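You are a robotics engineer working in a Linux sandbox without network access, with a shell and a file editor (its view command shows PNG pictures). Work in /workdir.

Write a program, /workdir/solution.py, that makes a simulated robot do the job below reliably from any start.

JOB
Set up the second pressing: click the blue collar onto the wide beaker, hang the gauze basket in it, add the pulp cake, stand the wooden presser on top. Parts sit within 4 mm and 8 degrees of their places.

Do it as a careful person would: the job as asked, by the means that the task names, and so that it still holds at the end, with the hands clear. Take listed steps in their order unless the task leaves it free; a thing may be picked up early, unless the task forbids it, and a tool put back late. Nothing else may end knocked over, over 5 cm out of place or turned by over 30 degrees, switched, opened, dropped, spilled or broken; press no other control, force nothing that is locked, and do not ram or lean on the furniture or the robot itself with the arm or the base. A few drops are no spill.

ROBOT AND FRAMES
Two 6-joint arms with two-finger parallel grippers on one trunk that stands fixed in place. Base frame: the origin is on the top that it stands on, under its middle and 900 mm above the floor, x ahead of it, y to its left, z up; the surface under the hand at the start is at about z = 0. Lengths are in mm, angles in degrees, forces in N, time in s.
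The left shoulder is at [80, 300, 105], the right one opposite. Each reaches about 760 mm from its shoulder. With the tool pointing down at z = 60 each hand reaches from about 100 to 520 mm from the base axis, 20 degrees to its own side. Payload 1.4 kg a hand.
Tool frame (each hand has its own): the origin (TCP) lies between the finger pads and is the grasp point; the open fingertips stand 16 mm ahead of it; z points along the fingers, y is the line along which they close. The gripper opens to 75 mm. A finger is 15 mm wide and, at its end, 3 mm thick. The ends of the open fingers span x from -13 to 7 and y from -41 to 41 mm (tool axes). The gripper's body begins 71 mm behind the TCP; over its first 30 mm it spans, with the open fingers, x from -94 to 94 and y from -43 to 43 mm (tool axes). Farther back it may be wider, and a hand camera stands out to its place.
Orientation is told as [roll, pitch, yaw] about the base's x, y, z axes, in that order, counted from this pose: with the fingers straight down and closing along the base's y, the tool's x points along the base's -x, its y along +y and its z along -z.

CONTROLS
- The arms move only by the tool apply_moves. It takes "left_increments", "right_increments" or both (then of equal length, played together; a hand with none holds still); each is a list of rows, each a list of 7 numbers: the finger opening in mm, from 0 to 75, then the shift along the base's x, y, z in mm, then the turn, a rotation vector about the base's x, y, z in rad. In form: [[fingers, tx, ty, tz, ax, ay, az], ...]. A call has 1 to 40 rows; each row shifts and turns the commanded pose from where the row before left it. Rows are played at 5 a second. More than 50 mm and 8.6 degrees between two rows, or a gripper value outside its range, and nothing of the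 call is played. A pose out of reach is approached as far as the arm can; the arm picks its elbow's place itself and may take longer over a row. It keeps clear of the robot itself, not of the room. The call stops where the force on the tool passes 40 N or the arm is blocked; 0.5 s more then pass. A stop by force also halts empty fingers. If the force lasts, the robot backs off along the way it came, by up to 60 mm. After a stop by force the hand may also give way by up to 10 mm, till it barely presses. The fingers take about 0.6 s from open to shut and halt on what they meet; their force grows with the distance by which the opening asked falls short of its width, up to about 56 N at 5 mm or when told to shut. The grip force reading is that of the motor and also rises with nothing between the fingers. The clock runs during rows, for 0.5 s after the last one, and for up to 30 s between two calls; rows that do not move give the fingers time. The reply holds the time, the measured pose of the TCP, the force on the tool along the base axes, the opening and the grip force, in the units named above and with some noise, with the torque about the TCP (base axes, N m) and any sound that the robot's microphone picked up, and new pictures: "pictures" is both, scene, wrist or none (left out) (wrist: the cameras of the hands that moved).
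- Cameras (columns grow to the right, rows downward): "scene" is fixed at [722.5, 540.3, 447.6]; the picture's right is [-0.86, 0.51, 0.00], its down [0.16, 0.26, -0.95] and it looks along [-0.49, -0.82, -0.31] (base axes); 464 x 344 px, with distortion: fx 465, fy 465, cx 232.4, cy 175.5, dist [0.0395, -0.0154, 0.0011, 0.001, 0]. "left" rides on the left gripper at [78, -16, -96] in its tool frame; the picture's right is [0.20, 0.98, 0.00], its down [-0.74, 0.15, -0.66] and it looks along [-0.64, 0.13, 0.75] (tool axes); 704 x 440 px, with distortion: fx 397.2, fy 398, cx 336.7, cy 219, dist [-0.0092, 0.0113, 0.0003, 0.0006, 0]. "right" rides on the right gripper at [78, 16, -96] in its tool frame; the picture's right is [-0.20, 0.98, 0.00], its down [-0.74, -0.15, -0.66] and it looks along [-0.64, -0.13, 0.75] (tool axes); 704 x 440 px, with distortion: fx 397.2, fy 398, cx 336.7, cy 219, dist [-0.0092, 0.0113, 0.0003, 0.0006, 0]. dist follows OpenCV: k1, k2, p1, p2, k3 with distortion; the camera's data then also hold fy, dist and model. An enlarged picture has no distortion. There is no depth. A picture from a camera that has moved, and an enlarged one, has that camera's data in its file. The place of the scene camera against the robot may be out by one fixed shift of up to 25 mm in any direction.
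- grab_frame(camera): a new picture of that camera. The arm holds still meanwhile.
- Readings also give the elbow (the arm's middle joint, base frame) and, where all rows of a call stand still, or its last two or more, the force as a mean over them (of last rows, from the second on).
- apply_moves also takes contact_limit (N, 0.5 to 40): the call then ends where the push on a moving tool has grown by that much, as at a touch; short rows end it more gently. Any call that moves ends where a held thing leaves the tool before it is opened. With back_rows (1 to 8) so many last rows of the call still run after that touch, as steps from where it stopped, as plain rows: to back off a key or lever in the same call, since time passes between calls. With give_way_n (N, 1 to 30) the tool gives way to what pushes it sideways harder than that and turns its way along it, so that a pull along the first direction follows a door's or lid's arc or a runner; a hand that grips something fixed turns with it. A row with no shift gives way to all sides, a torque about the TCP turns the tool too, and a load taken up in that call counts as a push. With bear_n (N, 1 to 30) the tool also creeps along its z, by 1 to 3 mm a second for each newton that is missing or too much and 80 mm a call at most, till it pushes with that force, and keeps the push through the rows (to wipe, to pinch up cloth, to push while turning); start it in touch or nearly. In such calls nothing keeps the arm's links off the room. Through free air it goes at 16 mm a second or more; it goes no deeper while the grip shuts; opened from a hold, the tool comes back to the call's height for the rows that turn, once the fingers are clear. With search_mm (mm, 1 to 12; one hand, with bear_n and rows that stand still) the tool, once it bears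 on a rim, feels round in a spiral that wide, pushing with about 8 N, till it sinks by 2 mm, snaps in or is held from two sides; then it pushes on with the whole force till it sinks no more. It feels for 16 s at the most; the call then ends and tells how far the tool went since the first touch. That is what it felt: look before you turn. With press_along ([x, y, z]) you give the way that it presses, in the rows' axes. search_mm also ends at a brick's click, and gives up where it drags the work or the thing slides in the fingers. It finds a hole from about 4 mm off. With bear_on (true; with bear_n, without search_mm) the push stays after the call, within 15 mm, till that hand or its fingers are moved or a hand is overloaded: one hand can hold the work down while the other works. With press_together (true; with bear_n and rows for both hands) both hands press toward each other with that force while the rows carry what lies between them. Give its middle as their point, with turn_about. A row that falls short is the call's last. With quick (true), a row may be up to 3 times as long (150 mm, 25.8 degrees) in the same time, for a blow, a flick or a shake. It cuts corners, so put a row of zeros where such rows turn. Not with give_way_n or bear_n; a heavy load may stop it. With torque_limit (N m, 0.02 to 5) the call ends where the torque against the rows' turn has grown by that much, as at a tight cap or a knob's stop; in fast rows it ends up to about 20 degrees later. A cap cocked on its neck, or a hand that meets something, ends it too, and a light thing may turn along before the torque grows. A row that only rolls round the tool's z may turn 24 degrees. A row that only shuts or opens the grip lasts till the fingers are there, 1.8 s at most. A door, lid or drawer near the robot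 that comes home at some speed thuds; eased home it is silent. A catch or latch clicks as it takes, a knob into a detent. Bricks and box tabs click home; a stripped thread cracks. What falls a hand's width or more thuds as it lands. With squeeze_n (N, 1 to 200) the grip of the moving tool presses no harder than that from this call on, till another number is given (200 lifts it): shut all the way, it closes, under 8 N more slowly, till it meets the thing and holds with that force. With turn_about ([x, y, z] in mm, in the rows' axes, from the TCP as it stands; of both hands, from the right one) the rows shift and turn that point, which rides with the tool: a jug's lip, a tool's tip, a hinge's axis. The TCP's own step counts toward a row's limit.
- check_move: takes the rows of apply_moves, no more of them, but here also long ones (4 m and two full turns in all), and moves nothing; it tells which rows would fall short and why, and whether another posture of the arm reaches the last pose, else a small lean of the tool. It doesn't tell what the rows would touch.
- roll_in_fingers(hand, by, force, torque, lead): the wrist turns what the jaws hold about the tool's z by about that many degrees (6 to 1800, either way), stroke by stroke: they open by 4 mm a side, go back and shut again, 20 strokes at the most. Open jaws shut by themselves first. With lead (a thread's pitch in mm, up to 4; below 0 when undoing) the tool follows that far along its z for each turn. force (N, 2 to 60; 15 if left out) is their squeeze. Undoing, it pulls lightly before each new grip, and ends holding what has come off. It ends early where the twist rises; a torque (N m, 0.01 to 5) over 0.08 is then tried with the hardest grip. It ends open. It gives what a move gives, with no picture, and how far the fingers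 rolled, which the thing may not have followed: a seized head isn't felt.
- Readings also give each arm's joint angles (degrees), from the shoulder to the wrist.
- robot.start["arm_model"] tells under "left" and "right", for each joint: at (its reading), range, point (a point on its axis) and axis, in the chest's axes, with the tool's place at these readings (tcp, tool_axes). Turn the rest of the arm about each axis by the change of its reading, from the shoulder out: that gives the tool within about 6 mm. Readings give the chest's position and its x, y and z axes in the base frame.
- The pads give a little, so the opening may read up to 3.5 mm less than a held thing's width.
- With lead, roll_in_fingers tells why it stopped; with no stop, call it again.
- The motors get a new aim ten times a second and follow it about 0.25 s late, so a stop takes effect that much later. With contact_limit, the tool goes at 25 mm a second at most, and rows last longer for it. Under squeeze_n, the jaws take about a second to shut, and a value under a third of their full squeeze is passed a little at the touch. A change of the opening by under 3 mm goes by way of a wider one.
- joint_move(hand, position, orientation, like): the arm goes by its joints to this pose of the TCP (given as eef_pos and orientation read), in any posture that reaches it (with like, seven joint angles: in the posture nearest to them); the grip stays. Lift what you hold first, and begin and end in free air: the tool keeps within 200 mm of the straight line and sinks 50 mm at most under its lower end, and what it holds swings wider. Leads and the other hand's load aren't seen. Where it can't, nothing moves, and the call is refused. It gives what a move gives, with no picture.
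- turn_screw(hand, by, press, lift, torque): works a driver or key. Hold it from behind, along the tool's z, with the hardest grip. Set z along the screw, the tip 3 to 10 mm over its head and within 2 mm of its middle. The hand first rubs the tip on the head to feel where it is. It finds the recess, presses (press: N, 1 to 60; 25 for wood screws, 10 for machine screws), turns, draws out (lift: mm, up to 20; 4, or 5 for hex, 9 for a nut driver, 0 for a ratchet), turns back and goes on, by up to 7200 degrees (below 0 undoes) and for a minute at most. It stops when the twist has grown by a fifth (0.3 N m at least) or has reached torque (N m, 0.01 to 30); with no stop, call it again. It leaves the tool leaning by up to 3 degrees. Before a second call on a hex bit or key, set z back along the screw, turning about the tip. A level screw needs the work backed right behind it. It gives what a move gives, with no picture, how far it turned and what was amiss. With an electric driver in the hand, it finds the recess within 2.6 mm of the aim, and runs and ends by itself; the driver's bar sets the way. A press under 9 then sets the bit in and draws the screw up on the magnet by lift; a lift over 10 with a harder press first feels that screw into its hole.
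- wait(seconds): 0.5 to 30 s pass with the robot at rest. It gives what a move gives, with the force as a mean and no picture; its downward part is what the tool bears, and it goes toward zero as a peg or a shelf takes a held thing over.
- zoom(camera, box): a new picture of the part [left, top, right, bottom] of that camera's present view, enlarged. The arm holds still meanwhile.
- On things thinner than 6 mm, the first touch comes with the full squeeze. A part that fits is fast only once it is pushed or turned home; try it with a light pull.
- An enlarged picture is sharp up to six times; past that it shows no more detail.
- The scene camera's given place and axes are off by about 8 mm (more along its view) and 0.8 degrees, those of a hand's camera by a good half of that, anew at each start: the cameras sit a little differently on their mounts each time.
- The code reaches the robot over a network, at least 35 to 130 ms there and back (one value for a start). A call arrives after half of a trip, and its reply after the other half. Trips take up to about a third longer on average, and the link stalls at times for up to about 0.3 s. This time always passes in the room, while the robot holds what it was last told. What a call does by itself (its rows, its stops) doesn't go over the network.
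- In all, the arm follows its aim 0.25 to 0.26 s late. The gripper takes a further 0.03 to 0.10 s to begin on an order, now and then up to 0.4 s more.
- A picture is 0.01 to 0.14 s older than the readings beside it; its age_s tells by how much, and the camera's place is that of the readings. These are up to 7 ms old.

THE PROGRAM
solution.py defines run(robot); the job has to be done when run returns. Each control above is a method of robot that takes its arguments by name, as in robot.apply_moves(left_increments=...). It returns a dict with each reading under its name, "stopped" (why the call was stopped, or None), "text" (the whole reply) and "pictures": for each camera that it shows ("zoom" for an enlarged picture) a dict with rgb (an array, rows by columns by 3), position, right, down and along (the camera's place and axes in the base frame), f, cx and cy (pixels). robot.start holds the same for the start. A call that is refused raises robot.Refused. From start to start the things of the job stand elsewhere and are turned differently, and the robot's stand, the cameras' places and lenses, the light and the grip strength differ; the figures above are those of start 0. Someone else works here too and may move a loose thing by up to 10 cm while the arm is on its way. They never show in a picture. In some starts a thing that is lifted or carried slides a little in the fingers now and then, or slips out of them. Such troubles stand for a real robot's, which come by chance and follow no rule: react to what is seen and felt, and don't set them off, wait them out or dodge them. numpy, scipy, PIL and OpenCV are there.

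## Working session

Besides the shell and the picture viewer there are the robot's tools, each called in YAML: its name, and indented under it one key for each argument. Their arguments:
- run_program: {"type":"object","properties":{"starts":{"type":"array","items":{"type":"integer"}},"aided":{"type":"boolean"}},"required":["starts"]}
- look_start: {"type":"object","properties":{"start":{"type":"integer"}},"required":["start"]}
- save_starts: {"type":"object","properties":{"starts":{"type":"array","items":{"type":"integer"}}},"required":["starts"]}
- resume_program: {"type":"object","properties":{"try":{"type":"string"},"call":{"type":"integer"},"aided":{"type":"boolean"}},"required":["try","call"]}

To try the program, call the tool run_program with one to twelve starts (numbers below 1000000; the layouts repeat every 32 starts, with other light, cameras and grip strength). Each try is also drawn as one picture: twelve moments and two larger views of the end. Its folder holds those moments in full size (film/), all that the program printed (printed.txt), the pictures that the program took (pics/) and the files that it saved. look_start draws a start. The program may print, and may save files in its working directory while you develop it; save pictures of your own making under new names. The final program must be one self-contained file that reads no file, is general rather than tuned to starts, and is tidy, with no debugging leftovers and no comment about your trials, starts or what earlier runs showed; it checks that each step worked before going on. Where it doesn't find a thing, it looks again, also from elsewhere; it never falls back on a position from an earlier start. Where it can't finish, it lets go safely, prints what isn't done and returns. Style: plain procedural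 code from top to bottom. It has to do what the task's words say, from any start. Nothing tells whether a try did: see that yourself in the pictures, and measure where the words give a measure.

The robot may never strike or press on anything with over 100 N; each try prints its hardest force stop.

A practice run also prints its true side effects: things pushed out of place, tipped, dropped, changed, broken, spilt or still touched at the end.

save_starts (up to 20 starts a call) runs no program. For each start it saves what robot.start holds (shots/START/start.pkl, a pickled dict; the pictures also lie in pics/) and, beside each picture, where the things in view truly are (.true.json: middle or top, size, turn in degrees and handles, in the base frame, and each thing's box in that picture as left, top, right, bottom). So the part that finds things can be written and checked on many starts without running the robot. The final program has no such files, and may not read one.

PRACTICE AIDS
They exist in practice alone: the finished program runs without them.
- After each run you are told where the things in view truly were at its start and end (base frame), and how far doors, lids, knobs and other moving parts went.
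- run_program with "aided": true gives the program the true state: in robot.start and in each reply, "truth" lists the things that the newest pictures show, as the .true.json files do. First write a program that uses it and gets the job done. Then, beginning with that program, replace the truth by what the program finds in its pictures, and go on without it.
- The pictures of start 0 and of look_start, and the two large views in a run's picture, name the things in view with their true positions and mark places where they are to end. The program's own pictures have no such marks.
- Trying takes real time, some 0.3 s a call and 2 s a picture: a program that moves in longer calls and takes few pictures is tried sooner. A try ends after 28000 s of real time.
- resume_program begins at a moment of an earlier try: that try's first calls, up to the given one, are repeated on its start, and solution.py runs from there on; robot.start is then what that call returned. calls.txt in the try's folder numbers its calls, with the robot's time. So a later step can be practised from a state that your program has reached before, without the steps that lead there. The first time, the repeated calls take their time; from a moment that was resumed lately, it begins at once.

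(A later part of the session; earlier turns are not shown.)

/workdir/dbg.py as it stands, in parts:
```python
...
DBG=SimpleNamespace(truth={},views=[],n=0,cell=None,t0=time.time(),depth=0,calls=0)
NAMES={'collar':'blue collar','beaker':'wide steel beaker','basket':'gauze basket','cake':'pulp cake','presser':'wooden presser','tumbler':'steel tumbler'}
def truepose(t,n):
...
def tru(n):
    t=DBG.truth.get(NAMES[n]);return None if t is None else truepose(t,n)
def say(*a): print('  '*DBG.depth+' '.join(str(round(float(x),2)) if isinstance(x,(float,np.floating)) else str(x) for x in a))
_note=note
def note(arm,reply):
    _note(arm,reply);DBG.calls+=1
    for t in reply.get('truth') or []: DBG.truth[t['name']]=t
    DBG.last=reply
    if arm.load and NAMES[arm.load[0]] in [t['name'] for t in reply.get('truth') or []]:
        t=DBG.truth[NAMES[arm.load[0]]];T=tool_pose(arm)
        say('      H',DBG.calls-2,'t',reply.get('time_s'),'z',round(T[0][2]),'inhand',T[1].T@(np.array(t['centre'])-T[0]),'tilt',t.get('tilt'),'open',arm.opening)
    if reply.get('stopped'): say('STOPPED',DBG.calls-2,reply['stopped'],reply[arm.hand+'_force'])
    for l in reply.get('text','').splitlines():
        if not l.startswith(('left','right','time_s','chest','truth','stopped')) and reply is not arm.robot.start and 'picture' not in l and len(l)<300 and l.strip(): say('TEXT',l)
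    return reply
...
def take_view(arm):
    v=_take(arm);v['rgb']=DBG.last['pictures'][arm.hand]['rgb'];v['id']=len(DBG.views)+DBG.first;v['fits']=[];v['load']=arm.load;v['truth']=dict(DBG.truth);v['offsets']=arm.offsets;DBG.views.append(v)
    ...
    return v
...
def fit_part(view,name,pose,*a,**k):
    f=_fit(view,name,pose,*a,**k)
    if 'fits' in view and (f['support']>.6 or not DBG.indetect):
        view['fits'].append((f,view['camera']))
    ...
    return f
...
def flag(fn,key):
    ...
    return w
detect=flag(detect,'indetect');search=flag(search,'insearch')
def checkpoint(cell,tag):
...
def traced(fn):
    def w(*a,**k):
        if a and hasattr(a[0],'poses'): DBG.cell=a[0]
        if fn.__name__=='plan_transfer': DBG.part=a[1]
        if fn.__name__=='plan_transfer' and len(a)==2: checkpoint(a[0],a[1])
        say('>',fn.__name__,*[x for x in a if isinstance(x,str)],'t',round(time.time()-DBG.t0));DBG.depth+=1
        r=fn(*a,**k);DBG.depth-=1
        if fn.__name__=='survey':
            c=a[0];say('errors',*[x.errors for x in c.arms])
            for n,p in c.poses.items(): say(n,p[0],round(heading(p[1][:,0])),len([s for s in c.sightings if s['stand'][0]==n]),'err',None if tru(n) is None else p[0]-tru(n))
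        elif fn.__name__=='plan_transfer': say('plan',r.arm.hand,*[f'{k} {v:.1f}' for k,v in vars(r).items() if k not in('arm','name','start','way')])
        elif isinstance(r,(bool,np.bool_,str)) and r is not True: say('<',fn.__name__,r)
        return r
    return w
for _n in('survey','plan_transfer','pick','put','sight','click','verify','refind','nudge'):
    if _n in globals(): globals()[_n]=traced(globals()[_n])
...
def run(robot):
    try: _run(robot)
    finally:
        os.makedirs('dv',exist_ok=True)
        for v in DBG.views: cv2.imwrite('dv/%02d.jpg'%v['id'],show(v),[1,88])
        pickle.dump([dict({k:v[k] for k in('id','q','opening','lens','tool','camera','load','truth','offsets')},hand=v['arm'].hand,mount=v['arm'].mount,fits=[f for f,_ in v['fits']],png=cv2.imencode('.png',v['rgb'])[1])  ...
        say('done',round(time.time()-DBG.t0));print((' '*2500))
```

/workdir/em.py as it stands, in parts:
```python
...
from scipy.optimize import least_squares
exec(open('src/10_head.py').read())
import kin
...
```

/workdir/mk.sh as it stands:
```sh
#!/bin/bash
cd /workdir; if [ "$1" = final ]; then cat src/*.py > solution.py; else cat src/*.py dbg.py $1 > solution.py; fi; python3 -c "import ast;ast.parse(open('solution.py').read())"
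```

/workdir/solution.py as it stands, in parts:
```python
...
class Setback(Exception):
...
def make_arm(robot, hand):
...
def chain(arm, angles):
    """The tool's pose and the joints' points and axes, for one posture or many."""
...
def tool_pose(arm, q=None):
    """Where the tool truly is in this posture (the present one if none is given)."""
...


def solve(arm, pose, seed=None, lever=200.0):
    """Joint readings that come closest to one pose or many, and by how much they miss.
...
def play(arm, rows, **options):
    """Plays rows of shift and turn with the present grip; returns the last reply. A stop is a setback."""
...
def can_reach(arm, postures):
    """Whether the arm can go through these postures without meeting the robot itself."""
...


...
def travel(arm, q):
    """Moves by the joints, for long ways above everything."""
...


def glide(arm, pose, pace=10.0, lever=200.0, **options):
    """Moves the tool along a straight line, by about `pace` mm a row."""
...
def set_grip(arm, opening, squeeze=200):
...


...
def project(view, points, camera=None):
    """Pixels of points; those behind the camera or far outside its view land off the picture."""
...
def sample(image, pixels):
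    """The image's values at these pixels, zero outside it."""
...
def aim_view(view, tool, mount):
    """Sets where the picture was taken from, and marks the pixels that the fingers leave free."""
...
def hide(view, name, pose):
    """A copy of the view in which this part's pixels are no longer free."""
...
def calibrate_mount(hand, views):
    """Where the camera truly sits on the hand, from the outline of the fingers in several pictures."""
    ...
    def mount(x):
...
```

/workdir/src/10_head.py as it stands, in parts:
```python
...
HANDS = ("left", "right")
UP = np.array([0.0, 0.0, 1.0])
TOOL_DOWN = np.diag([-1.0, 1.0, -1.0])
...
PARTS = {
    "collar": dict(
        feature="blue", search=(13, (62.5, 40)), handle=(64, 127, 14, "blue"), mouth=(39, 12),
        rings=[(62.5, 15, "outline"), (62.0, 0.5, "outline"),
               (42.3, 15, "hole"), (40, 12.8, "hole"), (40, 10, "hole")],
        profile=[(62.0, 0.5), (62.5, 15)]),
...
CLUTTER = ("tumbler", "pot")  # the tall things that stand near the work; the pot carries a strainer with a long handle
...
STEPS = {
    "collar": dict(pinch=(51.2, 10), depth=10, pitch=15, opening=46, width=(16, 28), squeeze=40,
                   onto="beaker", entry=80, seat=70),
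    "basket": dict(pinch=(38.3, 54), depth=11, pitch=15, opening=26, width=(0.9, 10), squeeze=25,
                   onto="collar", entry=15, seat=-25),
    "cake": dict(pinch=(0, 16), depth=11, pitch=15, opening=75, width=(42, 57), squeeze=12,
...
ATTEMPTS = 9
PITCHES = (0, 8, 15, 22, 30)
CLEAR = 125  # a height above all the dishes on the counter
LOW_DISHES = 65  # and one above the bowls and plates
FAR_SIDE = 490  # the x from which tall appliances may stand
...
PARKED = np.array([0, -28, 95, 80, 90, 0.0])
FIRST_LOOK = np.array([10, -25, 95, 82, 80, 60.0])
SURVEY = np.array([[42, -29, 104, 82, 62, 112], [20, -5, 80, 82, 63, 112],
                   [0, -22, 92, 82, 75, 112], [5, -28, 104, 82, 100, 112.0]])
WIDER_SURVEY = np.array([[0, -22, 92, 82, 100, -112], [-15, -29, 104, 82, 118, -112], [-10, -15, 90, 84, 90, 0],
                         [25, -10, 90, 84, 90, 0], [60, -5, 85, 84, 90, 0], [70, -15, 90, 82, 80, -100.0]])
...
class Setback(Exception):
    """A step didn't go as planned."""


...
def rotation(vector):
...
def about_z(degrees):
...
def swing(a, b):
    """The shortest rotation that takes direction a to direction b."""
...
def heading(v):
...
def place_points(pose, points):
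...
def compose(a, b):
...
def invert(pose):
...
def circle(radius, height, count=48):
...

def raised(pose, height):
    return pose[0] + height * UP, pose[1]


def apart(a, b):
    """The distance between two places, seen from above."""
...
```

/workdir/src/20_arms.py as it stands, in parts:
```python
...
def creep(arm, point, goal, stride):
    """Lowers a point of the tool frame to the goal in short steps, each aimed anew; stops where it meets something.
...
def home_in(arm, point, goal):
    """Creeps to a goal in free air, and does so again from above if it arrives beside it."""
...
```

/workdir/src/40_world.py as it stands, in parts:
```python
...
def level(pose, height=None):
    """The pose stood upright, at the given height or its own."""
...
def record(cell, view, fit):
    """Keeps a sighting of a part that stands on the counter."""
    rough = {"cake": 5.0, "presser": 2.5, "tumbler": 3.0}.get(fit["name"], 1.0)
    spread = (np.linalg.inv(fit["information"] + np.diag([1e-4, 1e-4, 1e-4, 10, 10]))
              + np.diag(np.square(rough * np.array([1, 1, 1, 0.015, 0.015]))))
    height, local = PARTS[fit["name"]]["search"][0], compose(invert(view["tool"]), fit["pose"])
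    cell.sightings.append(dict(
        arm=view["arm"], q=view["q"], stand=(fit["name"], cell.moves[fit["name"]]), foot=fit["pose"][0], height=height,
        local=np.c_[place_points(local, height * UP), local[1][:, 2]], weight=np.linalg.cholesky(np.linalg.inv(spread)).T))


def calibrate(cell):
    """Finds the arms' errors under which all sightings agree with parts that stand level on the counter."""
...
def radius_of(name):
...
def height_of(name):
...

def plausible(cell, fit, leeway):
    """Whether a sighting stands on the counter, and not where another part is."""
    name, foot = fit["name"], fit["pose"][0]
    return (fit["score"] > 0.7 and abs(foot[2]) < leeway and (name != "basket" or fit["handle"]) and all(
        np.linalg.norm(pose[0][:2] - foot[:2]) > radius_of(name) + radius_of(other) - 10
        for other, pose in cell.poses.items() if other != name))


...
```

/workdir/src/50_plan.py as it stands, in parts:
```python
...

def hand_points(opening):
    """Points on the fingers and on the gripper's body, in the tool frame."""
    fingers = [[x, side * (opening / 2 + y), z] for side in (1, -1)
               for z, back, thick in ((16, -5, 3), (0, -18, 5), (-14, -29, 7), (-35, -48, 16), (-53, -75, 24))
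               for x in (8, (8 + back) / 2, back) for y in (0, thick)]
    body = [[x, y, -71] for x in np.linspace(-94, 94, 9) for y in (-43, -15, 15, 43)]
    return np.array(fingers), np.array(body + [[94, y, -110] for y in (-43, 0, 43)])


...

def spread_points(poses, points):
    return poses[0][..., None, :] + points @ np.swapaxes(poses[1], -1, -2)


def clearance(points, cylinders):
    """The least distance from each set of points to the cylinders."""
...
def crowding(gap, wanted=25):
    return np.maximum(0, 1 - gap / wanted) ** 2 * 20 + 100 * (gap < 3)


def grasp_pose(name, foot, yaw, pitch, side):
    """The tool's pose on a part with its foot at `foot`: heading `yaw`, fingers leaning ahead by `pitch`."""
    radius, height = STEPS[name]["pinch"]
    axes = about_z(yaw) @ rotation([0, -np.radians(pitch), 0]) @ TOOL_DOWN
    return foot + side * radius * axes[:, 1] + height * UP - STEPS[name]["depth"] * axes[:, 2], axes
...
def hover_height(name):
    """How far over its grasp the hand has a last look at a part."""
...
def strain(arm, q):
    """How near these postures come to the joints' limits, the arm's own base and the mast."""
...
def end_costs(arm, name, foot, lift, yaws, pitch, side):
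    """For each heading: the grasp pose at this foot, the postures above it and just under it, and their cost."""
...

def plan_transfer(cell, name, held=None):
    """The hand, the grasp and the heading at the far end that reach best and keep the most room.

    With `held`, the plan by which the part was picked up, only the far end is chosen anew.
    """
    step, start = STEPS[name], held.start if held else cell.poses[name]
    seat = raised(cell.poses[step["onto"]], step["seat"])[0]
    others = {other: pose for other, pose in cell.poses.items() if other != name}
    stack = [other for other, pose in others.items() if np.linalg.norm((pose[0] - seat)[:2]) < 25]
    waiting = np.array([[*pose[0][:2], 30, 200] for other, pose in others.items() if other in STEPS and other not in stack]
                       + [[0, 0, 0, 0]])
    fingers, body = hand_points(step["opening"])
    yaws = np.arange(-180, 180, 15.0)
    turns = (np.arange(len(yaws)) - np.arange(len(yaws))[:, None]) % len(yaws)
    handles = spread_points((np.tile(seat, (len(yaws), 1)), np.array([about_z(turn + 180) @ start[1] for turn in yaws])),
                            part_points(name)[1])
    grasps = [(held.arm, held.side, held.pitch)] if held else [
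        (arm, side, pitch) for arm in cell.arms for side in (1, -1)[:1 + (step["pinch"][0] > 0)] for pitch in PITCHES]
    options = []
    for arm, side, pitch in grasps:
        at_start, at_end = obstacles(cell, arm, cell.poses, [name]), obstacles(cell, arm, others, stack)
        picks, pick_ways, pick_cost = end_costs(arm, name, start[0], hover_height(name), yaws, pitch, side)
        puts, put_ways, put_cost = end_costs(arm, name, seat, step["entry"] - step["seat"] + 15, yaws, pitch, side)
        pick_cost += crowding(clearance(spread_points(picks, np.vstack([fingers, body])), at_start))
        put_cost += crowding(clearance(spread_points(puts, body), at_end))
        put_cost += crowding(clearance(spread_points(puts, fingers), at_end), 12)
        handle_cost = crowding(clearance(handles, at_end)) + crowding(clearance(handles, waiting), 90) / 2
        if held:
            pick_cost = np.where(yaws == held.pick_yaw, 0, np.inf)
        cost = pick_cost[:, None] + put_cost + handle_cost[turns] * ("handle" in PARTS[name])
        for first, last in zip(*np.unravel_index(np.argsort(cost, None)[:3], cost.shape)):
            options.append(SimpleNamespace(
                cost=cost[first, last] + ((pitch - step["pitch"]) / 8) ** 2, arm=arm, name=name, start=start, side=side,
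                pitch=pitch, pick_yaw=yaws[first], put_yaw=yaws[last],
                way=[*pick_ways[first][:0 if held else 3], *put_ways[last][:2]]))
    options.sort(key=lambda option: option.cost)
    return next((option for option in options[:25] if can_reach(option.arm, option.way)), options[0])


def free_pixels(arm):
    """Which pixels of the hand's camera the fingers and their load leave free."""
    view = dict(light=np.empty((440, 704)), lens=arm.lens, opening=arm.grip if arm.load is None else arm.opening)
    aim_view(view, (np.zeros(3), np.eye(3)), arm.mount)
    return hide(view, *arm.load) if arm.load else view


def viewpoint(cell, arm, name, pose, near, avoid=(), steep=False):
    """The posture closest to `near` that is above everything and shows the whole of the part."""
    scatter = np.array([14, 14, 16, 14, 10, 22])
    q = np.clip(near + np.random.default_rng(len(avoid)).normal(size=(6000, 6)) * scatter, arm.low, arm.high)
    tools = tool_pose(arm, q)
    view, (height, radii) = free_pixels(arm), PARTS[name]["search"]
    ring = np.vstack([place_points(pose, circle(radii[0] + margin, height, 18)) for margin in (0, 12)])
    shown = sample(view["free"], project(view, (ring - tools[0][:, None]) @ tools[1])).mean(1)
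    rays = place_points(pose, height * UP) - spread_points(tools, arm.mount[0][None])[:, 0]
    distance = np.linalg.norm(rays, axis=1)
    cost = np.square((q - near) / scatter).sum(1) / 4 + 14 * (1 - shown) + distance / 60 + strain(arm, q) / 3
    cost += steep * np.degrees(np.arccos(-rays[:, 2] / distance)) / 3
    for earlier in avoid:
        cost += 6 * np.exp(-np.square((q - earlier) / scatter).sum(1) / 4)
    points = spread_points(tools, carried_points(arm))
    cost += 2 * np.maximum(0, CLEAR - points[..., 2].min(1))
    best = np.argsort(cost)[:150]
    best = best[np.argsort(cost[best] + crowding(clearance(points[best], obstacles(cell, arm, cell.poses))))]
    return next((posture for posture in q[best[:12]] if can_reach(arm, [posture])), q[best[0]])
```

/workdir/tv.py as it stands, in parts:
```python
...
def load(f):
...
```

```bash
cd /workdir && python3 - <<'E'
p='src/10_head.py';s=open(p).read()
s=s.replace('''    """A step didn't go as planned."""
''','''    """A step didn't go as planned, and is worth another try."""


class DeadEnd(Exception):
    """The job can't be finished."""
''')
open(p,'w').write(s)

p='src/40_world.py';s=open(p).read()
s=s.replace('{"cake": 5.0, "presser": 2.5, "tumbler": 3.0}','{"cake": 5.0, "presser": 2.5}')
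a=s.index("def plausible(")
s=s[:a]+'''def set_pose(cell, name, pose):
    """Notes where a part is; whatever is stacked with it goes along."""
    for other in cell.stack * (name in cell.stack):
        cell.poses[other] = np.r_[pose[0][:2], cell.poses[other][0][2]], cell.poses[other][1]
    cell.poses[name] = pose
    cell.lost.discard(name)


def plausible(cell, fit, height, leeway):
    """Whether a sighting is at the expected height, and not where another part stands."""
    name, foot = fit["name"], fit["pose"][0]
    others = [other for other in cell.poses if other != name and other not in cell.lost and height < 20]
    return abs(foot[2] - height) < leeway and all(
        apart(cell.poses[other][0], foot) > radius_of(name) + radius_of(other) - 25 for other in others)


def sightings_in(cell, name, views, height, leeway):
    """All clear sightings of a part in these pictures, each with its view."""
    found = []
    for view in views:
        aim_view(view, tool_pose(view["arm"], view["q"]), view["arm"].mount)
        for fit in detect(view, name, np.r_[view["camera"][0][:2], height], 380, count=5):
            if (fit["score"] > 0.7 and plausible(cell, fit, height, leeway)
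                    and (fit["handle"] or name not in ("basket", "pot"))):
                found.append((view, fit))
    return found


def search(cell, name, views):
    """Looks for a part all over these pictures, and takes the place that most of them agree on."""
    height = cell.poses[name][0][2] if name in cell.stack[1:] else 0
    leeway = {"beaker": 14, "cake": 25}.get(name, 45)
    found = sightings_in(cell, name, views, height, leeway)
    groups = [[(view, fit) for view, fit in found if apart(fit["pose"][0], centre["pose"][0]) < 1.5 * leeway]
              for _, centre in found]
    if not groups:
        return
    best = max(groups, key=lambda group: sum(fit["score"] - abs(fit["pose"][0][2] - height) / leeway / 2
                                             for _, fit in group))
    clearest = max((fit for _, fit in best), key=lambda fit: fit["score"] + fit["handle"])
    set_pose(cell, name, level(clearest["pose"], height))
    cell.moves[name] += 1
    if height == 0:
        for view, fit in best:
            record(cell, view, fit)
        calibrate(cell)


def find_clutter(cell, views):
    """Notes everything that may be one of the tall things on the counter."""
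    for name in CLUTTER:
        for view, fit in sightings_in(cell, name, views, 0, 20):
            top = place_points(fit["pose"], height_of(name) * UP)
            ray = top - view["camera"][0]
            cell.clutter.append((name, level((top + ray * (height_of(name) - top[2]) / ray[2], fit["pose"][1]), 0)))


def views_from(arm, postures):
    views = []
    arm.grip = 0
    for q in postures:
        travel(arm, q)
        views.append(take_view(arm))
    travel(arm, PARKED)
    return views


def search_for_lost(cell, views):
    for name in ("collar", "basket", "presser", "beaker", "cake"):
        if name in cell.lost:
            search(cell, name, views)


def survey(cell):
    """Finds the cameras' true places, the parts, and the arms' errors."""
    views = []
    for arm in cell.arms:
        glide(arm, (tool_pose(arm)[0] + [-30, 0, 90], rotation([0, -0.26, 0]) @ TOOL_DOWN), 20)
        travel(arm, FIRST_LOOK)
        own = [take_view(arm)] + views_from(arm, SURVEY)
        arm.mount = calibrate_mount(arm.hand, own)
        views += own
    search_for_lost(cell, views)
    for arm in sorted(cell.arms, key=lambda arm: arm.hand != "right"):
        if cell.lost:
            views += views_from(arm, WIDER_SURVEY)
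            search_for_lost(cell, views)
    find_clutter(cell, views)


'''
open(p,'w').write(s)

p='src/50_plan.py';s=open(p).read()
s=s.replace('''def raised(pose, height):
    return pose[0] + height * UP, pose[1]


''','')
a=s.index("def hand_points(");b=s.index("def spread_points(")
s=s[:a]+'''def finger_points(opening, spacing=14):
    """Points on the fingers, in the tool frame."""
    heights, backs, thicknesses = np.array([(-53, -75, 24), (-35, -48, 16), (-14, -29, 6.7), (16.5, -5, 2.5)]).T
    return np.array([[x, side * (opening / 2 + y), z] for side in (1, -1) for z in np.arange(16.5, -54, -spacing)
                     for x in np.linspace(7.5, np.interp(z, heights, backs), 3)
                     for y in (0, np.interp(z, heights, thicknesses))])


def body_points():
    """Points on the gripper's body, in the tool frame."""
    return np.array([[x, y, -71] for x in np.linspace(-94, 94, 9) for y in (-43, -15, 15, 43)]
                    + [[94, y, -110] for y in (-43, 0, 43)])


def part_points(name):
    """Points round the part's body, and along its handle."""
    body = np.vstack([circle(radius, height, 6 + int(radius / 4)) for radius, height in PARTS[name]["profile"]])
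    if "handle" not in PARTS[name]:
        return body, body[:1]
    inner, outer, top, _ = PARTS[name]["handle"]
    return body, np.array([[x, y, top - 10] for x in np.linspace(inner, outer, 5) for y in (-10, 10)])


def carried_points(arm):
    """Points on the hand and on its load, in the tool frame."""
    points = [finger_points(arm.opening if arm.load else arm.grip), body_points()]
    if arm.load:
        points.append(place_points(arm.load[1], np.vstack(part_points(arm.load[0]))))
    return np.vstack(points)


def safe_height(cell):
    return max([CLEAR] + [pose[0][2] + height_of(name) + 15 for name, pose in cell.poses.items()])


def obstacles(cell, arm, poses, beside=None):
    """Upright cylinders (x, y, radius, top) round the robot and the things; of those at `beside`, only the handles."""
    cylinders = [[-20, 0, 40, 900]]
    for other in cell.arms:
        cylinders.append([*other.points[0][:2], 50, 150])
        if other is not arm:
            cylinders.append([*tool_pose(other, PARKED)[0][:2] - [60, 0], 90, 900])
    for name, pose in [*poses.items(), *cell.clutter]:
        if beside is None or apart(pose[0], beside) > 30:
            cylinders.append([*pose[0][:2], radius_of(name), pose[0][2] + height_of(name)])
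        if "handle" in PARTS[name]:
            inner, outer, top, _ = PARTS[name]["handle"]
            spine = np.linspace([inner, 0, top], [outer - 8, 0, top], int((outer - inner) / 12))
            cylinders += [[x, y, 12, z + 1] for x, y, z in place_points(pose, spine)]
    return np.array(cylinders)


'''+s[b:]
s=s.replace('''    return np.maximum(0, 1 - gap / wanted) ** 2 * 20 + 100 * (gap < 3)
''','''    return np.maximum(0, 1 - gap / wanted) ** 2 * 20 + 100 * (gap < 3)


def overreach(points):
    """How far each set of points on the gripper's body goes toward things whose places aren't known."""
    return np.maximum(0, points[..., 0].max(-1) - FAR_SIDE) / 3 + np.maximum(0, LOW_DISHES - points[..., 2].min(-1)) / 3
''')
a=s.index("def plan_transfer(");b=s.index("def free_pixels(")
s=s[:a]+'''def plan_transfer(cell, name, held=None):
    """The hand, the grasp and the heading at the far end that reach best and keep the most room.

    With `held`, the plan by which the part was picked up, only the far end is chosen anew.
    """
    step, start = STEPS[name], held.start if held else cell.poses[name]
    base = cell.poses[step["onto"]][0]
    lowest = step["seat"] + 22 * (name == "cake")
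    others = {other: pose for other, pose in cell.poses.items() if other != name}
    waiting = np.array([[*pose[0][:2], 30, 200] for other, pose in others.items() if other not in cell.stack]
                       + [[0, 0, 0, 0]])
    fingers, body = finger_points(step["opening"]), body_points()
    yaws = np.arange(-180, 180, 15.0)
    turns = (np.arange(len(yaws)) - np.arange(len(yaws))[:, None]) % len(yaws)
    handles = spread_points((base + lowest * UP, np.array([about_z(turn + 180) @ start[1] for turn in yaws])),
                            part_points(name)[1])
    grasps = [(held.arm, held.side, held.pitch)] if held else [
        (arm, side, pitch) for arm in cell.arms for side in (1, -1)[:1 + (step["pinch"][0] > 0)] for pitch in PITCHES]
    options = []
    for arm, side, pitch in grasps:
        at_start, at_end = obstacles(cell, arm, cell.poses, start[0]), obstacles(cell, arm, others, base)
        picks, pick_ways, pick_cost = end_costs(arm, name, start[0], hover_height(name), yaws, pitch, side)
        puts, put_ways, put_cost = end_costs(arm, name, base + lowest * UP, step["entry"] - lowest + 20, yaws, pitch, side)
        pick_cost += crowding(clearance(spread_points(picks, np.vstack([fingers, body])), at_start))
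        pick_cost += overreach(spread_points(picks, body))
        put_cost += crowding(clearance(spread_points(puts, body), at_end))
        put_cost += crowding(clearance(spread_points(puts, fingers), at_end), 12)
        handle_cost = crowding(clearance(handles, at_end)) + crowding(clearance(handles, waiting), 90) / 2
        if held:
            pick_cost = np.where(yaws == held.pick_yaw, 0, np.inf)
        cost = pick_cost[:, None] + put_cost + handle_cost[turns] * ("handle" in PARTS[name])
        for first, last in zip(*np.unravel_index(np.argsort(cost, None)[:3], cost.shape)):
            options.append(SimpleNamespace(
                cost=cost[first, last] + ((pitch - step["pitch"]) / 8) ** 2, arm=arm, name=name, start=start, base=base,
                side=side, pitch=pitch, pick_yaw=yaws[first], put_yaw=yaws[last],
                way=[*pick_ways[first][:0 if held else 3], *put_ways[last][:2]]))
    options.sort(key=lambda option: option.cost)
    return next((option for option in options[:25] if can_reach(option.arm, option.way)), options[0])


'''+s[b:]
a=s.index("def viewpoint(")
s=s[:a]+'''def viewpoint(cell, arm, name, near, earlier, steep):
    """The posture closest to `near` that is above everything and shows the whole of the part.

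    It keeps away from earlier ones, and shows more of the surroundings the more there are of those.
    """
    scatter = np.array([14, 14, 16, 14, 10, 22])
    q = np.clip(near + np.random.default_rng(len(earlier)).normal(size=(6000, 6)) * scatter, arm.low, arm.high)
    tools = tool_pose(arm, q)
    view, pose, (height, radii) = free_pixels(arm), cell.poses[name], PARTS[name]["search"]
    margins = (0, 12) if steep else (0, 12 + 40 * len(earlier))
    ring = np.vstack([place_points(pose, circle(radii[0] + margin, height, 18)) for margin in margins])
    shown = sample(view["free"], project(view, (ring - tools[0][:, None]) @ tools[1])).mean(1)
    rays = place_points(pose, height * UP) - spread_points(tools, arm.mount[0][None])[:, 0]
    distance = np.linalg.norm(rays, axis=1)
    cost = np.square((q - near) / scatter).sum(1) / 4 + 14 * (1 - shown) + distance / 60 + strain(arm, q) / 3
    cost += steep * np.degrees(np.arccos(-rays[:, 2] / distance)) / 3
    for posture in earlier:
        cost += 6 * np.exp(-np.square((q - posture) / scatter).sum(1) / 4)
    points = spread_points(tools, carried_points(arm))
    cost += 2 * np.maximum(0, safe_height(cell) - points[..., 2].min(1)) + overreach(points)
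    best = np.argsort(cost)[:150]
    best = best[np.argsort(cost[best] + crowding(clearance(points[best], obstacles(cell, arm, cell.poses))))]
    return next((posture for posture in q[best[:12]] if can_reach(arm, [posture])), q[best[0]])


'''
open(p,'w').write(s)
E
cat > src/60_job.py <<'E'
# ---------------------------------------------------------------- moving about and looking

def above_all(cell, arm, pose):
    """The pose raised so that the hand and its load are above everything."""
    return raised(pose, max(0, safe_height(cell) - place_points(pose, carried_points(arm))[:, 2].min()))


def high_posture(cell, arm, pose):
    """A posture straight over the pose and above everything; the tool leans if it has to."""
    q, axes = solve(arm, pose)[0], pose[1]
    for _ in range(2):
        q = solve(arm, (above_all(cell, arm, (pose[0], axes))[0], pose[1]), q, lever=40)[0]
        axes = tool_pose(arm, q)[1]
    return q


def rise(cell, arm):
    high = above_all(cell, arm, tool_pose(arm))
    if high[0][2] - tool_pose(arm)[0][2] > 5:
        glide(arm, high, 12, lever=40)


def park(arms):
    for arm in arms:
        if np.abs(arm.q - PARKED).max() > 4:
            travel(arm, PARKED)


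def take_turn(cell, arm):
    """Makes this the working arm, with the other one out of its way."""
    park(other for other in cell.arms if other is not arm)
    cell.worker = arm


def refit(view, name, pose, doubt):
    """The best fit of a part near the given pose, searching ever more widely for its edges."""
    fits = []
    for reach in (8, 16, 30):
        fits.append(fit_part(view, name, pose, doubt, reach))
        if fits[-1]["support"] > 0.75:
            break
    return max(fits, key=lambda fit: fit["support"] * min(1, fit["seen"] / max(0.7 * fits[0]["seen"], 0.01)))


def look(arm):
    """A new picture, from which the load's place in the fingers is measured anew."""
    view = take_view(arm)
    if not arm.load:
        return view
    name, pose = arm.load[0], compose(view["tool"], arm.load[1])
    fit = refit(view, name, pose, (4, 4))
    for slide, lean in ((8, 0), (4, 15), (4, -15)):
        if fit["support"] < 0.6:
            turn = rotation(np.radians(lean) * view["tool"][1][:, 1])
            pinch = place_points(view["tool"], STEPS[name]["depth"] * UP)
            guess = pinch + turn @ (pose[0] - pinch) - slide * UP, turn @ pose[1]
            fit = max(fit, refit(view, name, guess, (6, 10)), key=lambda fit: fit["support"])
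    if fit["support"] < 0.45 or arm.opening < STEPS[name]["width"][0]:
        raise Setback(f"the {name} has shifted in the fingers")
    arm.load = name, compose(invert(view["tool"]), fit["pose"])
    return hide(view, name, fit["pose"])


def look_at(cell, arm, name, near, earlier, steep=False):
    """Takes a picture of a part's place from a viewpoint that isn't among the earlier ones, and adds it to them."""
    earlier.append(viewpoint(cell, arm, name, near, earlier, steep))
    travel(arm, earlier[-1])
    return look(arm)


def adopt(cell, view, fit):
    """Notes a new sighting of a known part; returns where its foot is in the eyes of this arm."""
    name, earlier = fit["name"], cell.poses[fit["name"]]
    local = compose(invert(view["tool"]), fit["pose"])
    if earlier[0][2] < 20:
        cell.moves[name] += apart(fit["pose"][0], earlier[0]) > 12
        record(cell, view, fit)
        calibrate(cell)
    pose = level(compose(tool_pose(view["arm"], view["q"]), local))
    set_pose(cell, name, (np.r_[pose[0][:2], earlier[0][2]], pose[1] if fit.get("handle") else earlier[1]))
    return pose[0]


def sight(cell, arm, name, near):
    """Looks for a part around its known place, until two sightings agree; returns whether it was seen."""
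    viewpoints = []
    cell.lost.add(name)
    while len(viewpoints) < 4:
        expected = cell.poses[name][0]
        view = look_at(cell, arm, name, near, viewpoints)
        fits = [fit for fit in detect(view, name, expected, 130, (4, 2))
                if fit["score"] > 0.6 and plausible(cell, fit, expected[2], 14)]
        if fits and apart(adopt(cell, view, fits[0]), expected) < 15:
            break
    return name not in cell.lost


def over(cell, arm, name):
    """A posture from which the hand looks down on a part."""
    foot = cell.poses[name][0]
    axes = about_z(heading(foot - arm.points[0])) @ rotation([0, -0.3, 0]) @ TOOL_DOWN
    return high_posture(cell, arm, (foot, axes))


def find(cell, name):
    """Looks for a lost part: around its last place, then all over the counter."""
    if name in cell.poses:
        take_turn(cell, min(cell.arms, key=lambda arm: abs(apart(arm.points[0], cell.poses[name][0]) - 250)))
        sight(cell, cell.worker, name, over(cell, cell.worker, name))
    for postures in (SURVEY, WIDER_SURVEY):
        if name in cell.lost:
            park(cell.arms)
            search(cell, name, [view for arm in cell.arms for view in views_from(arm, postures)])
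    if name in cell.lost:
        raise DeadEnd(f"the {name} is nowhere to be seen")


# ---------------------------------------------------------------- handling a part

def pick(cell, plan):
    arm, name, step = plan.arm, plan.name, STEPS[plan.name]
    arm.grip, arm.heard = step["opening"], ""

    def grasp(foot):
        return grasp_pose(name, foot, plan.pick_yaw, plan.pitch, plan.side)

    if plan.start[0][2] < 20:
        far_end = grasp_pose(name, plan.base + step["entry"] * UP, plan.put_yaw, plan.pitch, plan.side)
        for wanted, place, pose in ((step["onto"], plan.base, far_end), (name, plan.start[0], grasp(plan.start[0]))):
            if not sight(cell, arm, wanted, high_posture(cell, arm, pose)) or apart(cell.poses[wanted][0], place) > 15:
                raise Setback(f"the {wanted} isn't where it was")
    foot = cell.poses[name][0]
    travel(arm, high_posture(cell, arm, grasp(foot)))
    glide(arm, raised(grasp(foot), hover_height(name)), 14)
    view = take_view(arm)
    if step["onto"] == "basket" and foot[2] > 20:
        view = hide(view, "basket", cell.poses["basket"], see_inside=True)
    fit = refit(view, name, cell.poses[name], (1.5, 1) if foot[2] < 20 else (4, 5))
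    if fit["support"] < 0.5 or fit["seen"] < 0.25:
        raise Setback(f"the {name} isn't under the hand")
    foot = adopt(cell, view, fit)
    glide(arm, raised(grasp(foot), hover_height(name) - 10), 5)
    glide(arm, raised(grasp(foot), 8), 6)
    creep(arm, np.zeros(3), grasp(foot)[0], 5)
    set_grip(arm, 0, step["squeeze"])
    cell.moves[name] += 1
    if not step["width"][0] < arm.opening < step["width"][1]:
        set_grip(arm, step["opening"])
        raise Setback(f"the fingers missed the {name}")
    arm.load = name, compose(invert(tool_pose(arm)), (foot, cell.poses.pop(name)[1]))
    cell.free_spot = foot, plan.pick_yaw
    glide(arm, raised(tool_pose(arm), 18), 5)
    if foot[2] < 20:
        cell.free_spot = foot + swerve(cell, arm), plan.pick_yaw
    rise(cell, arm)


def swerve(cell, arm):
    """Takes the load out from under whatever overhangs it; returns the shift."""
    position, axes = tool_pose(arm)
    shifts = np.vstack([np.zeros(3), circle(25, 0, 12), circle(50, 0, 12)])
    gaps = clearance(spread_points((position + shifts, axes), carried_points(arm)), obstacles(cell, arm, cell.poses))
    misses = solve(arm, (position + shifts, np.tile(axes, (len(shifts), 1, 1))), np.tile(arm.q, (len(shifts), 1)))[1]
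    best = shifts[np.argmin(crowding(gaps, 20) + np.linalg.norm(shifts, axis=1) / 5 + misses)]
    if best.any():
        glide(arm, (position + best, axes), 6)
    return best


def holding(arm, foot, yaw):
    """The tool's pose at this heading in which its load is level, with its foot at the given place."""
    upright = swing(arm.load[1][1][:, 2], UP)
    axes = about_z(yaw + 90 - heading(upright[:, 1])) @ upright
    return foot - axes @ arm.load[1][0], axes


def line_up(cell, plan):
    """Holds the load level over its target, seeing both in one picture; returns whether the target showed."""
    arm, step = plan.arm, STEPS[plan.name]
    onto, shown = step["onto"], False
    plan.base = cell.poses[onto][0]
    for gap in (25, 16):
        glide(arm, holding(arm, plan.base + (step["entry"] + gap) * UP, plan.put_yaw), 8)
        fit = refit(look(arm), onto, cell.poses[onto], (1.5, 1))
        if fit["support"] > 0.55 and apart(fit["pose"][0], cell.poses[onto][0]) < 10:
            plan.base, shown = fit["pose"][0], True
    return shown


def cake_release_height(arm):
    """How low the cake can go in the basket before the fingers, opened a little, would meet the rim."""
    points = (finger_points(arm.opening + 5, 2) - arm.load[1][0]) @ tool_pose(arm)[1].T
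    return height_of("basket") - points[np.hypot(points[:, 0], points[:, 1]) > 35, 2].min()


def lower(plan):
    """Lowers the lined-up load to where it is let go; returns whether it got there."""
    arm, step, foot = plan.arm, STEPS[plan.name], plan.arm.load[1][0]
    glide(arm, holding(arm, plan.base + (step["entry"] + 11) * UP, plan.put_yaw), 4)
    home_in(arm, foot, plan.base + (step["entry"] + 5) * UP)
    if plan.name == "cake":
        way = home_in(arm, foot, plan.base + cake_release_height(arm) * UP)
    else:
        way = creep(arm, foot, plan.base + (step["seat"] - 1) * UP, 4 if plan.name == "collar" else 7)
    for _ in range(3):
        if plan.name == "collar" and not clicked(arm):
            glide(arm, raised(tool_pose(arm), -5), 3)
    relax(arm)
    return clicked(arm) if plan.name == "collar" else way[2] > -8


def clicked(arm):
    return "snap" in arm.heard or "click" in arm.heard


def let_go(cell, arm):
    name, pose = arm.load[0], compose(tool_pose(arm), arm.load[1])
    set_grip(arm, arm.opening + 5 if name == "cake" else STEPS[name]["opening"])
    cell.poses[name], arm.load = level(pose, pose[0][2] if pose[0][2] > 20 else 0), None
    glide(arm, raised(tool_pose(arm), 35), 7)
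    rise(cell, arm)


def put(cell, plan):
    arm, name, step = plan.arm, plan.name, STEPS[plan.name]
    onto, confirmed = step["onto"], False
    for _ in range(5):
        rise(cell, arm)
        travel(arm, high_posture(cell, arm, holding(arm, cell.poses[onto][0] + (step["entry"] + 25) * UP, plan.put_yaw)))
        if line_up(cell, plan) or confirmed:
            cell.moves[onto] += 1
            if lower(plan):
                let_go(cell, arm)
                return
            glide(arm, raised(tool_pose(arm), 25), 5)
        rise(cell, arm)
        confirmed = sight(cell, arm, onto, arm.q)
        if not confirmed:
            raise Setback(f"the {onto} isn't where it was")
        if apart(cell.poses[onto][0], plan.base) > 15:
            plan = plan_transfer(cell, name, held=plan)
    raise Setback(f"the {name} won't go home")


def withdraw(cell):
    """Sets down what the working hand still holds, and lifts it above everything."""
    arm = cell.worker
    if arm.load:
        play(arm, np.zeros((4, 6)))
        name, pose = arm.load[0], compose(tool_pose(arm), arm.load[1])
        step = STEPS[name]
        seat = cell.poses[step["onto"]][0] + step["seat"] * UP
        if arm.opening < 0.9:
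            cell.poses[name], arm.load = level(pose, seat[2]), None  # it may have fallen onto the stack
        elif name == "collar" and clicked(arm):
            let_go(cell, arm)
        else:
            foot, yaw = cell.free_spot
            rise(cell, arm)
            travel(arm, high_posture(cell, arm, holding(arm, foot, yaw)))
            glide(arm, holding(arm, foot + 25 * UP, yaw))
            creep(arm, arm.load[1][0], foot, 6)
            relax(arm)
            let_go(cell, arm)
    rise(cell, arm)


def seat_errors(cell, arm, name, viewpoints):
    """One look at a part on the stack: its way from its place and its tilt, or None if it doesn't show there."""
    onto = STEPS[name]["onto"]
    view, base = look_at(cell, arm, onto, arm.q, viewpoints, steep=True), cell.poses[onto]
    if onto == "basket":
        fit = refit(view, onto, base, (2, 2))
        if fit["support"] < 0.5:
            cell.lost.add(onto)
            raise Setback("the basket isn't where it was")
        adopt(cell, view, fit)
        view, base = hide(view, onto, fit["pose"], see_inside=True), fit["pose"]
    seat = base[0] + STEPS[name]["seat"] * UP
    fits = [fit for fit in detect(view, name, seat, 25 if onto == "basket" else 120, (1.5, 2) if name == "cake" else (6, 6))
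            if abs(fit["pose"][0][2] - seat[2]) < 20]
    if fits:
        position, axes = fits[0]["pose"]
        cell.poses[name] = position, level(fits[0]["pose"] if fits[0]["handle"] else cell.poses[name])[1]
        return np.r_[position - seat, np.degrees(axes[:2, 2])]


def in_place(cell, name, tolerance):
    """Whether a part that was let go over the stack sits in its place. If it isn't there at all, it is lost."""
    arm, onto, viewpoints, errors = cell.worker, STEPS[name]["onto"], [], []
    arm.grip = 0
    while len(viewpoints) < 2:
        error = seat_errors(cell, arm, name, viewpoints)
        if error is not None:
            errors.append(error)
            mean = np.mean(errors, 0)
            centred = np.hypot(*mean[:2]) < tolerance or onto != "basket"  # collar and basket centre themselves
            if centred and abs(mean[2]) < 7 and np.hypot(*mean[3:]) < 2 + tolerance and (name != "collar" or clicked(arm)):
                return True
    if not errors:
        cell.poses[name] = level(cell.poses[name], 0)
        cell.lost.add(name)
    return False


# ---------------------------------------------------------------- the job

def do_step(cell, name):
    """Puts one part in its place, starting over after each setback."""
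    onto = STEPS[name]["onto"]
    for attempt in range(ATTEMPTS):
        try:
            withdraw(cell)
            if onto in cell.lost:
                find(cell, onto)
            if name in cell.poses and cell.poses[name][0][2] > 20:
                if in_place(cell, name, min(2.6 + 0.3 * attempt, 4)):
                    height = cell.poses[onto][0][2] + STEPS[name]["seat"]
                    cell.stack.append(name)
                    set_pose(cell, name, level(cell.poses[onto if onto == "basket" else name], height))
                    return
                if name == "cake" and name not in cell.lost:
                    continue
            if name in cell.lost:
                find(cell, name)
            plan = plan_transfer(cell, name)
            take_turn(cell, plan.arm)
            pick(cell, plan)
            put(cell, plan)
        except Setback as why:
            print(f"Trying the {name} again: {why}.")
    raise DeadEnd(f"the {name} didn't get to its place in {ATTEMPTS} tries")


def run(robot):
    arms = [make_arm(robot, hand) for hand in HANDS]
    cell = SimpleNamespace(arms=arms, worker=arms[0], poses={}, clutter=[], stack=["beaker"], lost={"beaker", *STEPS},
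                           sightings=[], moves=dict.fromkeys(PARTS, 0), free_spot=None)
    try:
        survey(cell)
        for name in STEPS:
            do_step(cell, name)
        print("The second pressing is set up.")
    except (Setback, DeadEnd) as why:
        print(f"Giving up: {why}. Not in place:", ", ".join(name for name in STEPS if name not in cell.stack))
    for _ in range(3):
        try:
            withdraw(cell)
            park(cell.arms)
            return
        except Setback as why:
            print(f"Stopped while clearing the hands: {why}.")
E
python3 - <<'E'
p='/workdir/dbg.py';s=open(p).read()
s=s.replace("""'tumbler':'steel tumbler'}""","""'tumbler':'steel tumbler','pot':'steel pot'}""")
s=s.replace("""say('      H',DBG.calls-2,""","""say('      H',DBG.calls-2,'rel',rel(arm.load[0]),""")
s=s.replace("def say(","""def rel(n):
    a,b=tru(n),tru(STEPS[n]['onto'])
    return None if a is None or b is None else a-b-STEPS[n]['seat']*UP
def say(""")
s=s.replace("""        elif fn.__name__=='plan_transfer': say(""","""            say('clutter',*[f'{n} {p[0][:2]} {heading(p[1][:,0]):.0f};' for n,p in c.clutter])
        elif fn.__name__=='seat_errors': say('SEAT',a[2],r,'true',rel(a[2]),DBG.truth.get(NAMES[a[2]],{}).get('tilt'))
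        elif fn.__name__=='line_up':
            pl=a[1];est=compose(tool_pose(pl.arm),pl.arm.load[1])[0]-STEPS[pl.name]['seat']*UP
            if rel(pl.name) is not None: say('LINE',pl.name,r,'err',est-pl.base-rel(pl.name),'pre',est-a[0].poses[STEPS[pl.name]['onto']][0]-rel(pl.name))
        elif fn.__name__=='lower': say('LOWER',a[0].name,r,'rel',rel(a[0].name),'est',compose(tool_pose(a[0].arm),a[0].arm.load[1])[0]-a[0].base-STEPS[a[0].name]['seat']*UP)
        elif fn.__name__=='swerve':
            if r.any(): say('SWERVE',r)
        elif fn.__name__=='plan_transfer': say(""")
s=s.replace("not in('arm','name','start','way')","not in('arm','name','start','way','base')")
s=s.replace("""        if fn.__name__=='plan_transfer': DBG.part=a[1]
        if fn.__name__=='plan_transfer' and len(a)==2: checkpoint(a[0],a[1])
        say('>',""","""        if fn.__name__=='do_step': DBG.part=a[1]
        if fn.__name__=='withdraw': checkpoint(a[0],DBG.part)
        if fn.__name__ not in('seat_errors','line_up','lower','swerve','withdraw'): say('>',""")
s=s.replace("r=fn(*a,**k);DBG.depth-=1","""try: r=fn(*a,**k)
        finally: DBG.depth-=1""").replace(";DBG.depth+=1\n","\n        DBG.depth+=1\n")
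s=s.replace("('survey','plan_transfer','pick','put','sight','click','verify','refind','nudge')","('survey','plan_transfer','pick','put','sight','find','in_place','seat_errors','line_up','lower','swerve','do_step','withdraw','nudge')")
s=s.replace("detect=flag(detect,'indetect');search=flag(search,'insearch')","""detect=flag(detect,'indetect');sightings_in=flag(sightings_in,'insearch')
_follow=follow
def follow(arm,path):
    if len(path)>8 and DBG.cell is not None:
        z=spread_points(tool_pose(arm,np.vstack([arm.q,path])),carried_points(arm))[...,2].min(1)
        if z.min()<min(z[0],z[-1],120)-8: say('DIP',z[0],z.min(),z[-1])
    _follow(arm,path);m=path[-1]-arm.q
    if np.abs(m).max()>1.5: say('MISS',DBG.calls-2,m,'F',DBG.last[arm.hand+'_force'])
_relax=relax
def relax(arm):
    say('relax',arm.command[0]-chain(arm,arm.q)[0][0],'F',DBG.last.get(arm.hand+'_force'));_relax(arm)""")
s=s.replace("say('done',","say('END',*[f'{n} {rel(n)} t{DBG.truth.get(NAMES[n],{}).get(\"tilt\")};' for n in STEPS]);say('done',")
open(p,'w').write(s)
E
./mk.sh && python3 -c "
import solution" && grep -n "def traced" -A28 dbg.py | cut -c1-150
```

```text
69:def traced(fn):
70-    def w(*a,**k):
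71-        if a and hasattr(a[0],'poses'): DBG.cell=a[0]
72-        if fn.__name__=='do_step': DBG.part=a[1]
73-        if fn.__name__=='withdraw': checkpoint(a[0],DBG.part)
74-        if fn.__name__ not in('seat_errors','line_up','lower','swerve','withdraw'): say('>',fn.__name__,*[x for x in a if isinstance(x,str)],'t',ro
75-        DBG.depth+=1
76-        try: r=fn(*a,**k)
77-        finally: DBG.depth-=1
78-        if fn.__name__=='survey':
79-            c=a[0];say('errors',*[x.errors for x in c.arms])
80-            for n,p in c.poses.items(): say(n,p[0],round(heading(p[1][:,0])),len([s for s in c.sightings if s['stand'][0]==n]),'err',None if tru(n)
81-            say('clutter',*[f'{n} {p[0][:2]} {heading(p[1][:,0]):.0f};' for n,p in c.clutter])
82-        elif fn.__name__=='seat_errors': say('SEAT',a[2],r,'true',rel(a[2]),DBG.truth.get(NAMES[a[2]],{}).get('tilt'))
83-        elif fn.__name__=='line_up':
84-            pl=a[1];est=compose(tool_pose(pl.arm),pl.arm.load[1])[0]-STEPS[pl.name]['seat']*UP
85-            if rel(pl.name) is not None: say('LINE',pl.name,r,'err',est-pl.base-rel(pl.name),'pre',est-a[0].poses[STEPS[pl.name]['onto']][0]-rel(pl
86-        elif fn.__name__=='lower': say('LOWER',a[0].name,r,'rel',rel(a[0].name),'est',compose(tool_pose(a[0].arm),a[0].arm.load[1])[0]-a[0].base-ST
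87-        elif fn.__name__=='swerve':
88-            if r.any(): say('SWERVE',r)
89-        elif fn.__name__=='plan_transfer': say('plan',r.arm.hand,*[f'{k} {v:.1f}' for k,v in vars(r).items() if k not in('arm','name','start','way'
90-        elif isinstance(r,(bool,np.bool_,str)) and r is not True: say('<',fn.__name__,r)
91-        return r
92-    return w
93-for _n in('survey','plan_transfer','pick','put','sight','find','in_place','seat_errors','line_up','lower','swerve','do_step','withdraw','nudge'):
94-    if _n in globals(): globals()[_n]=traced(globals()[_n])
95-def show(v):
96-    im=(255*(v['rgb'][:,:,::-1]/255)**.75*(0.75+.25*v['free'][...,None])).astype(np.uint8).copy()
97-    for f,cam in v['fits']:
```

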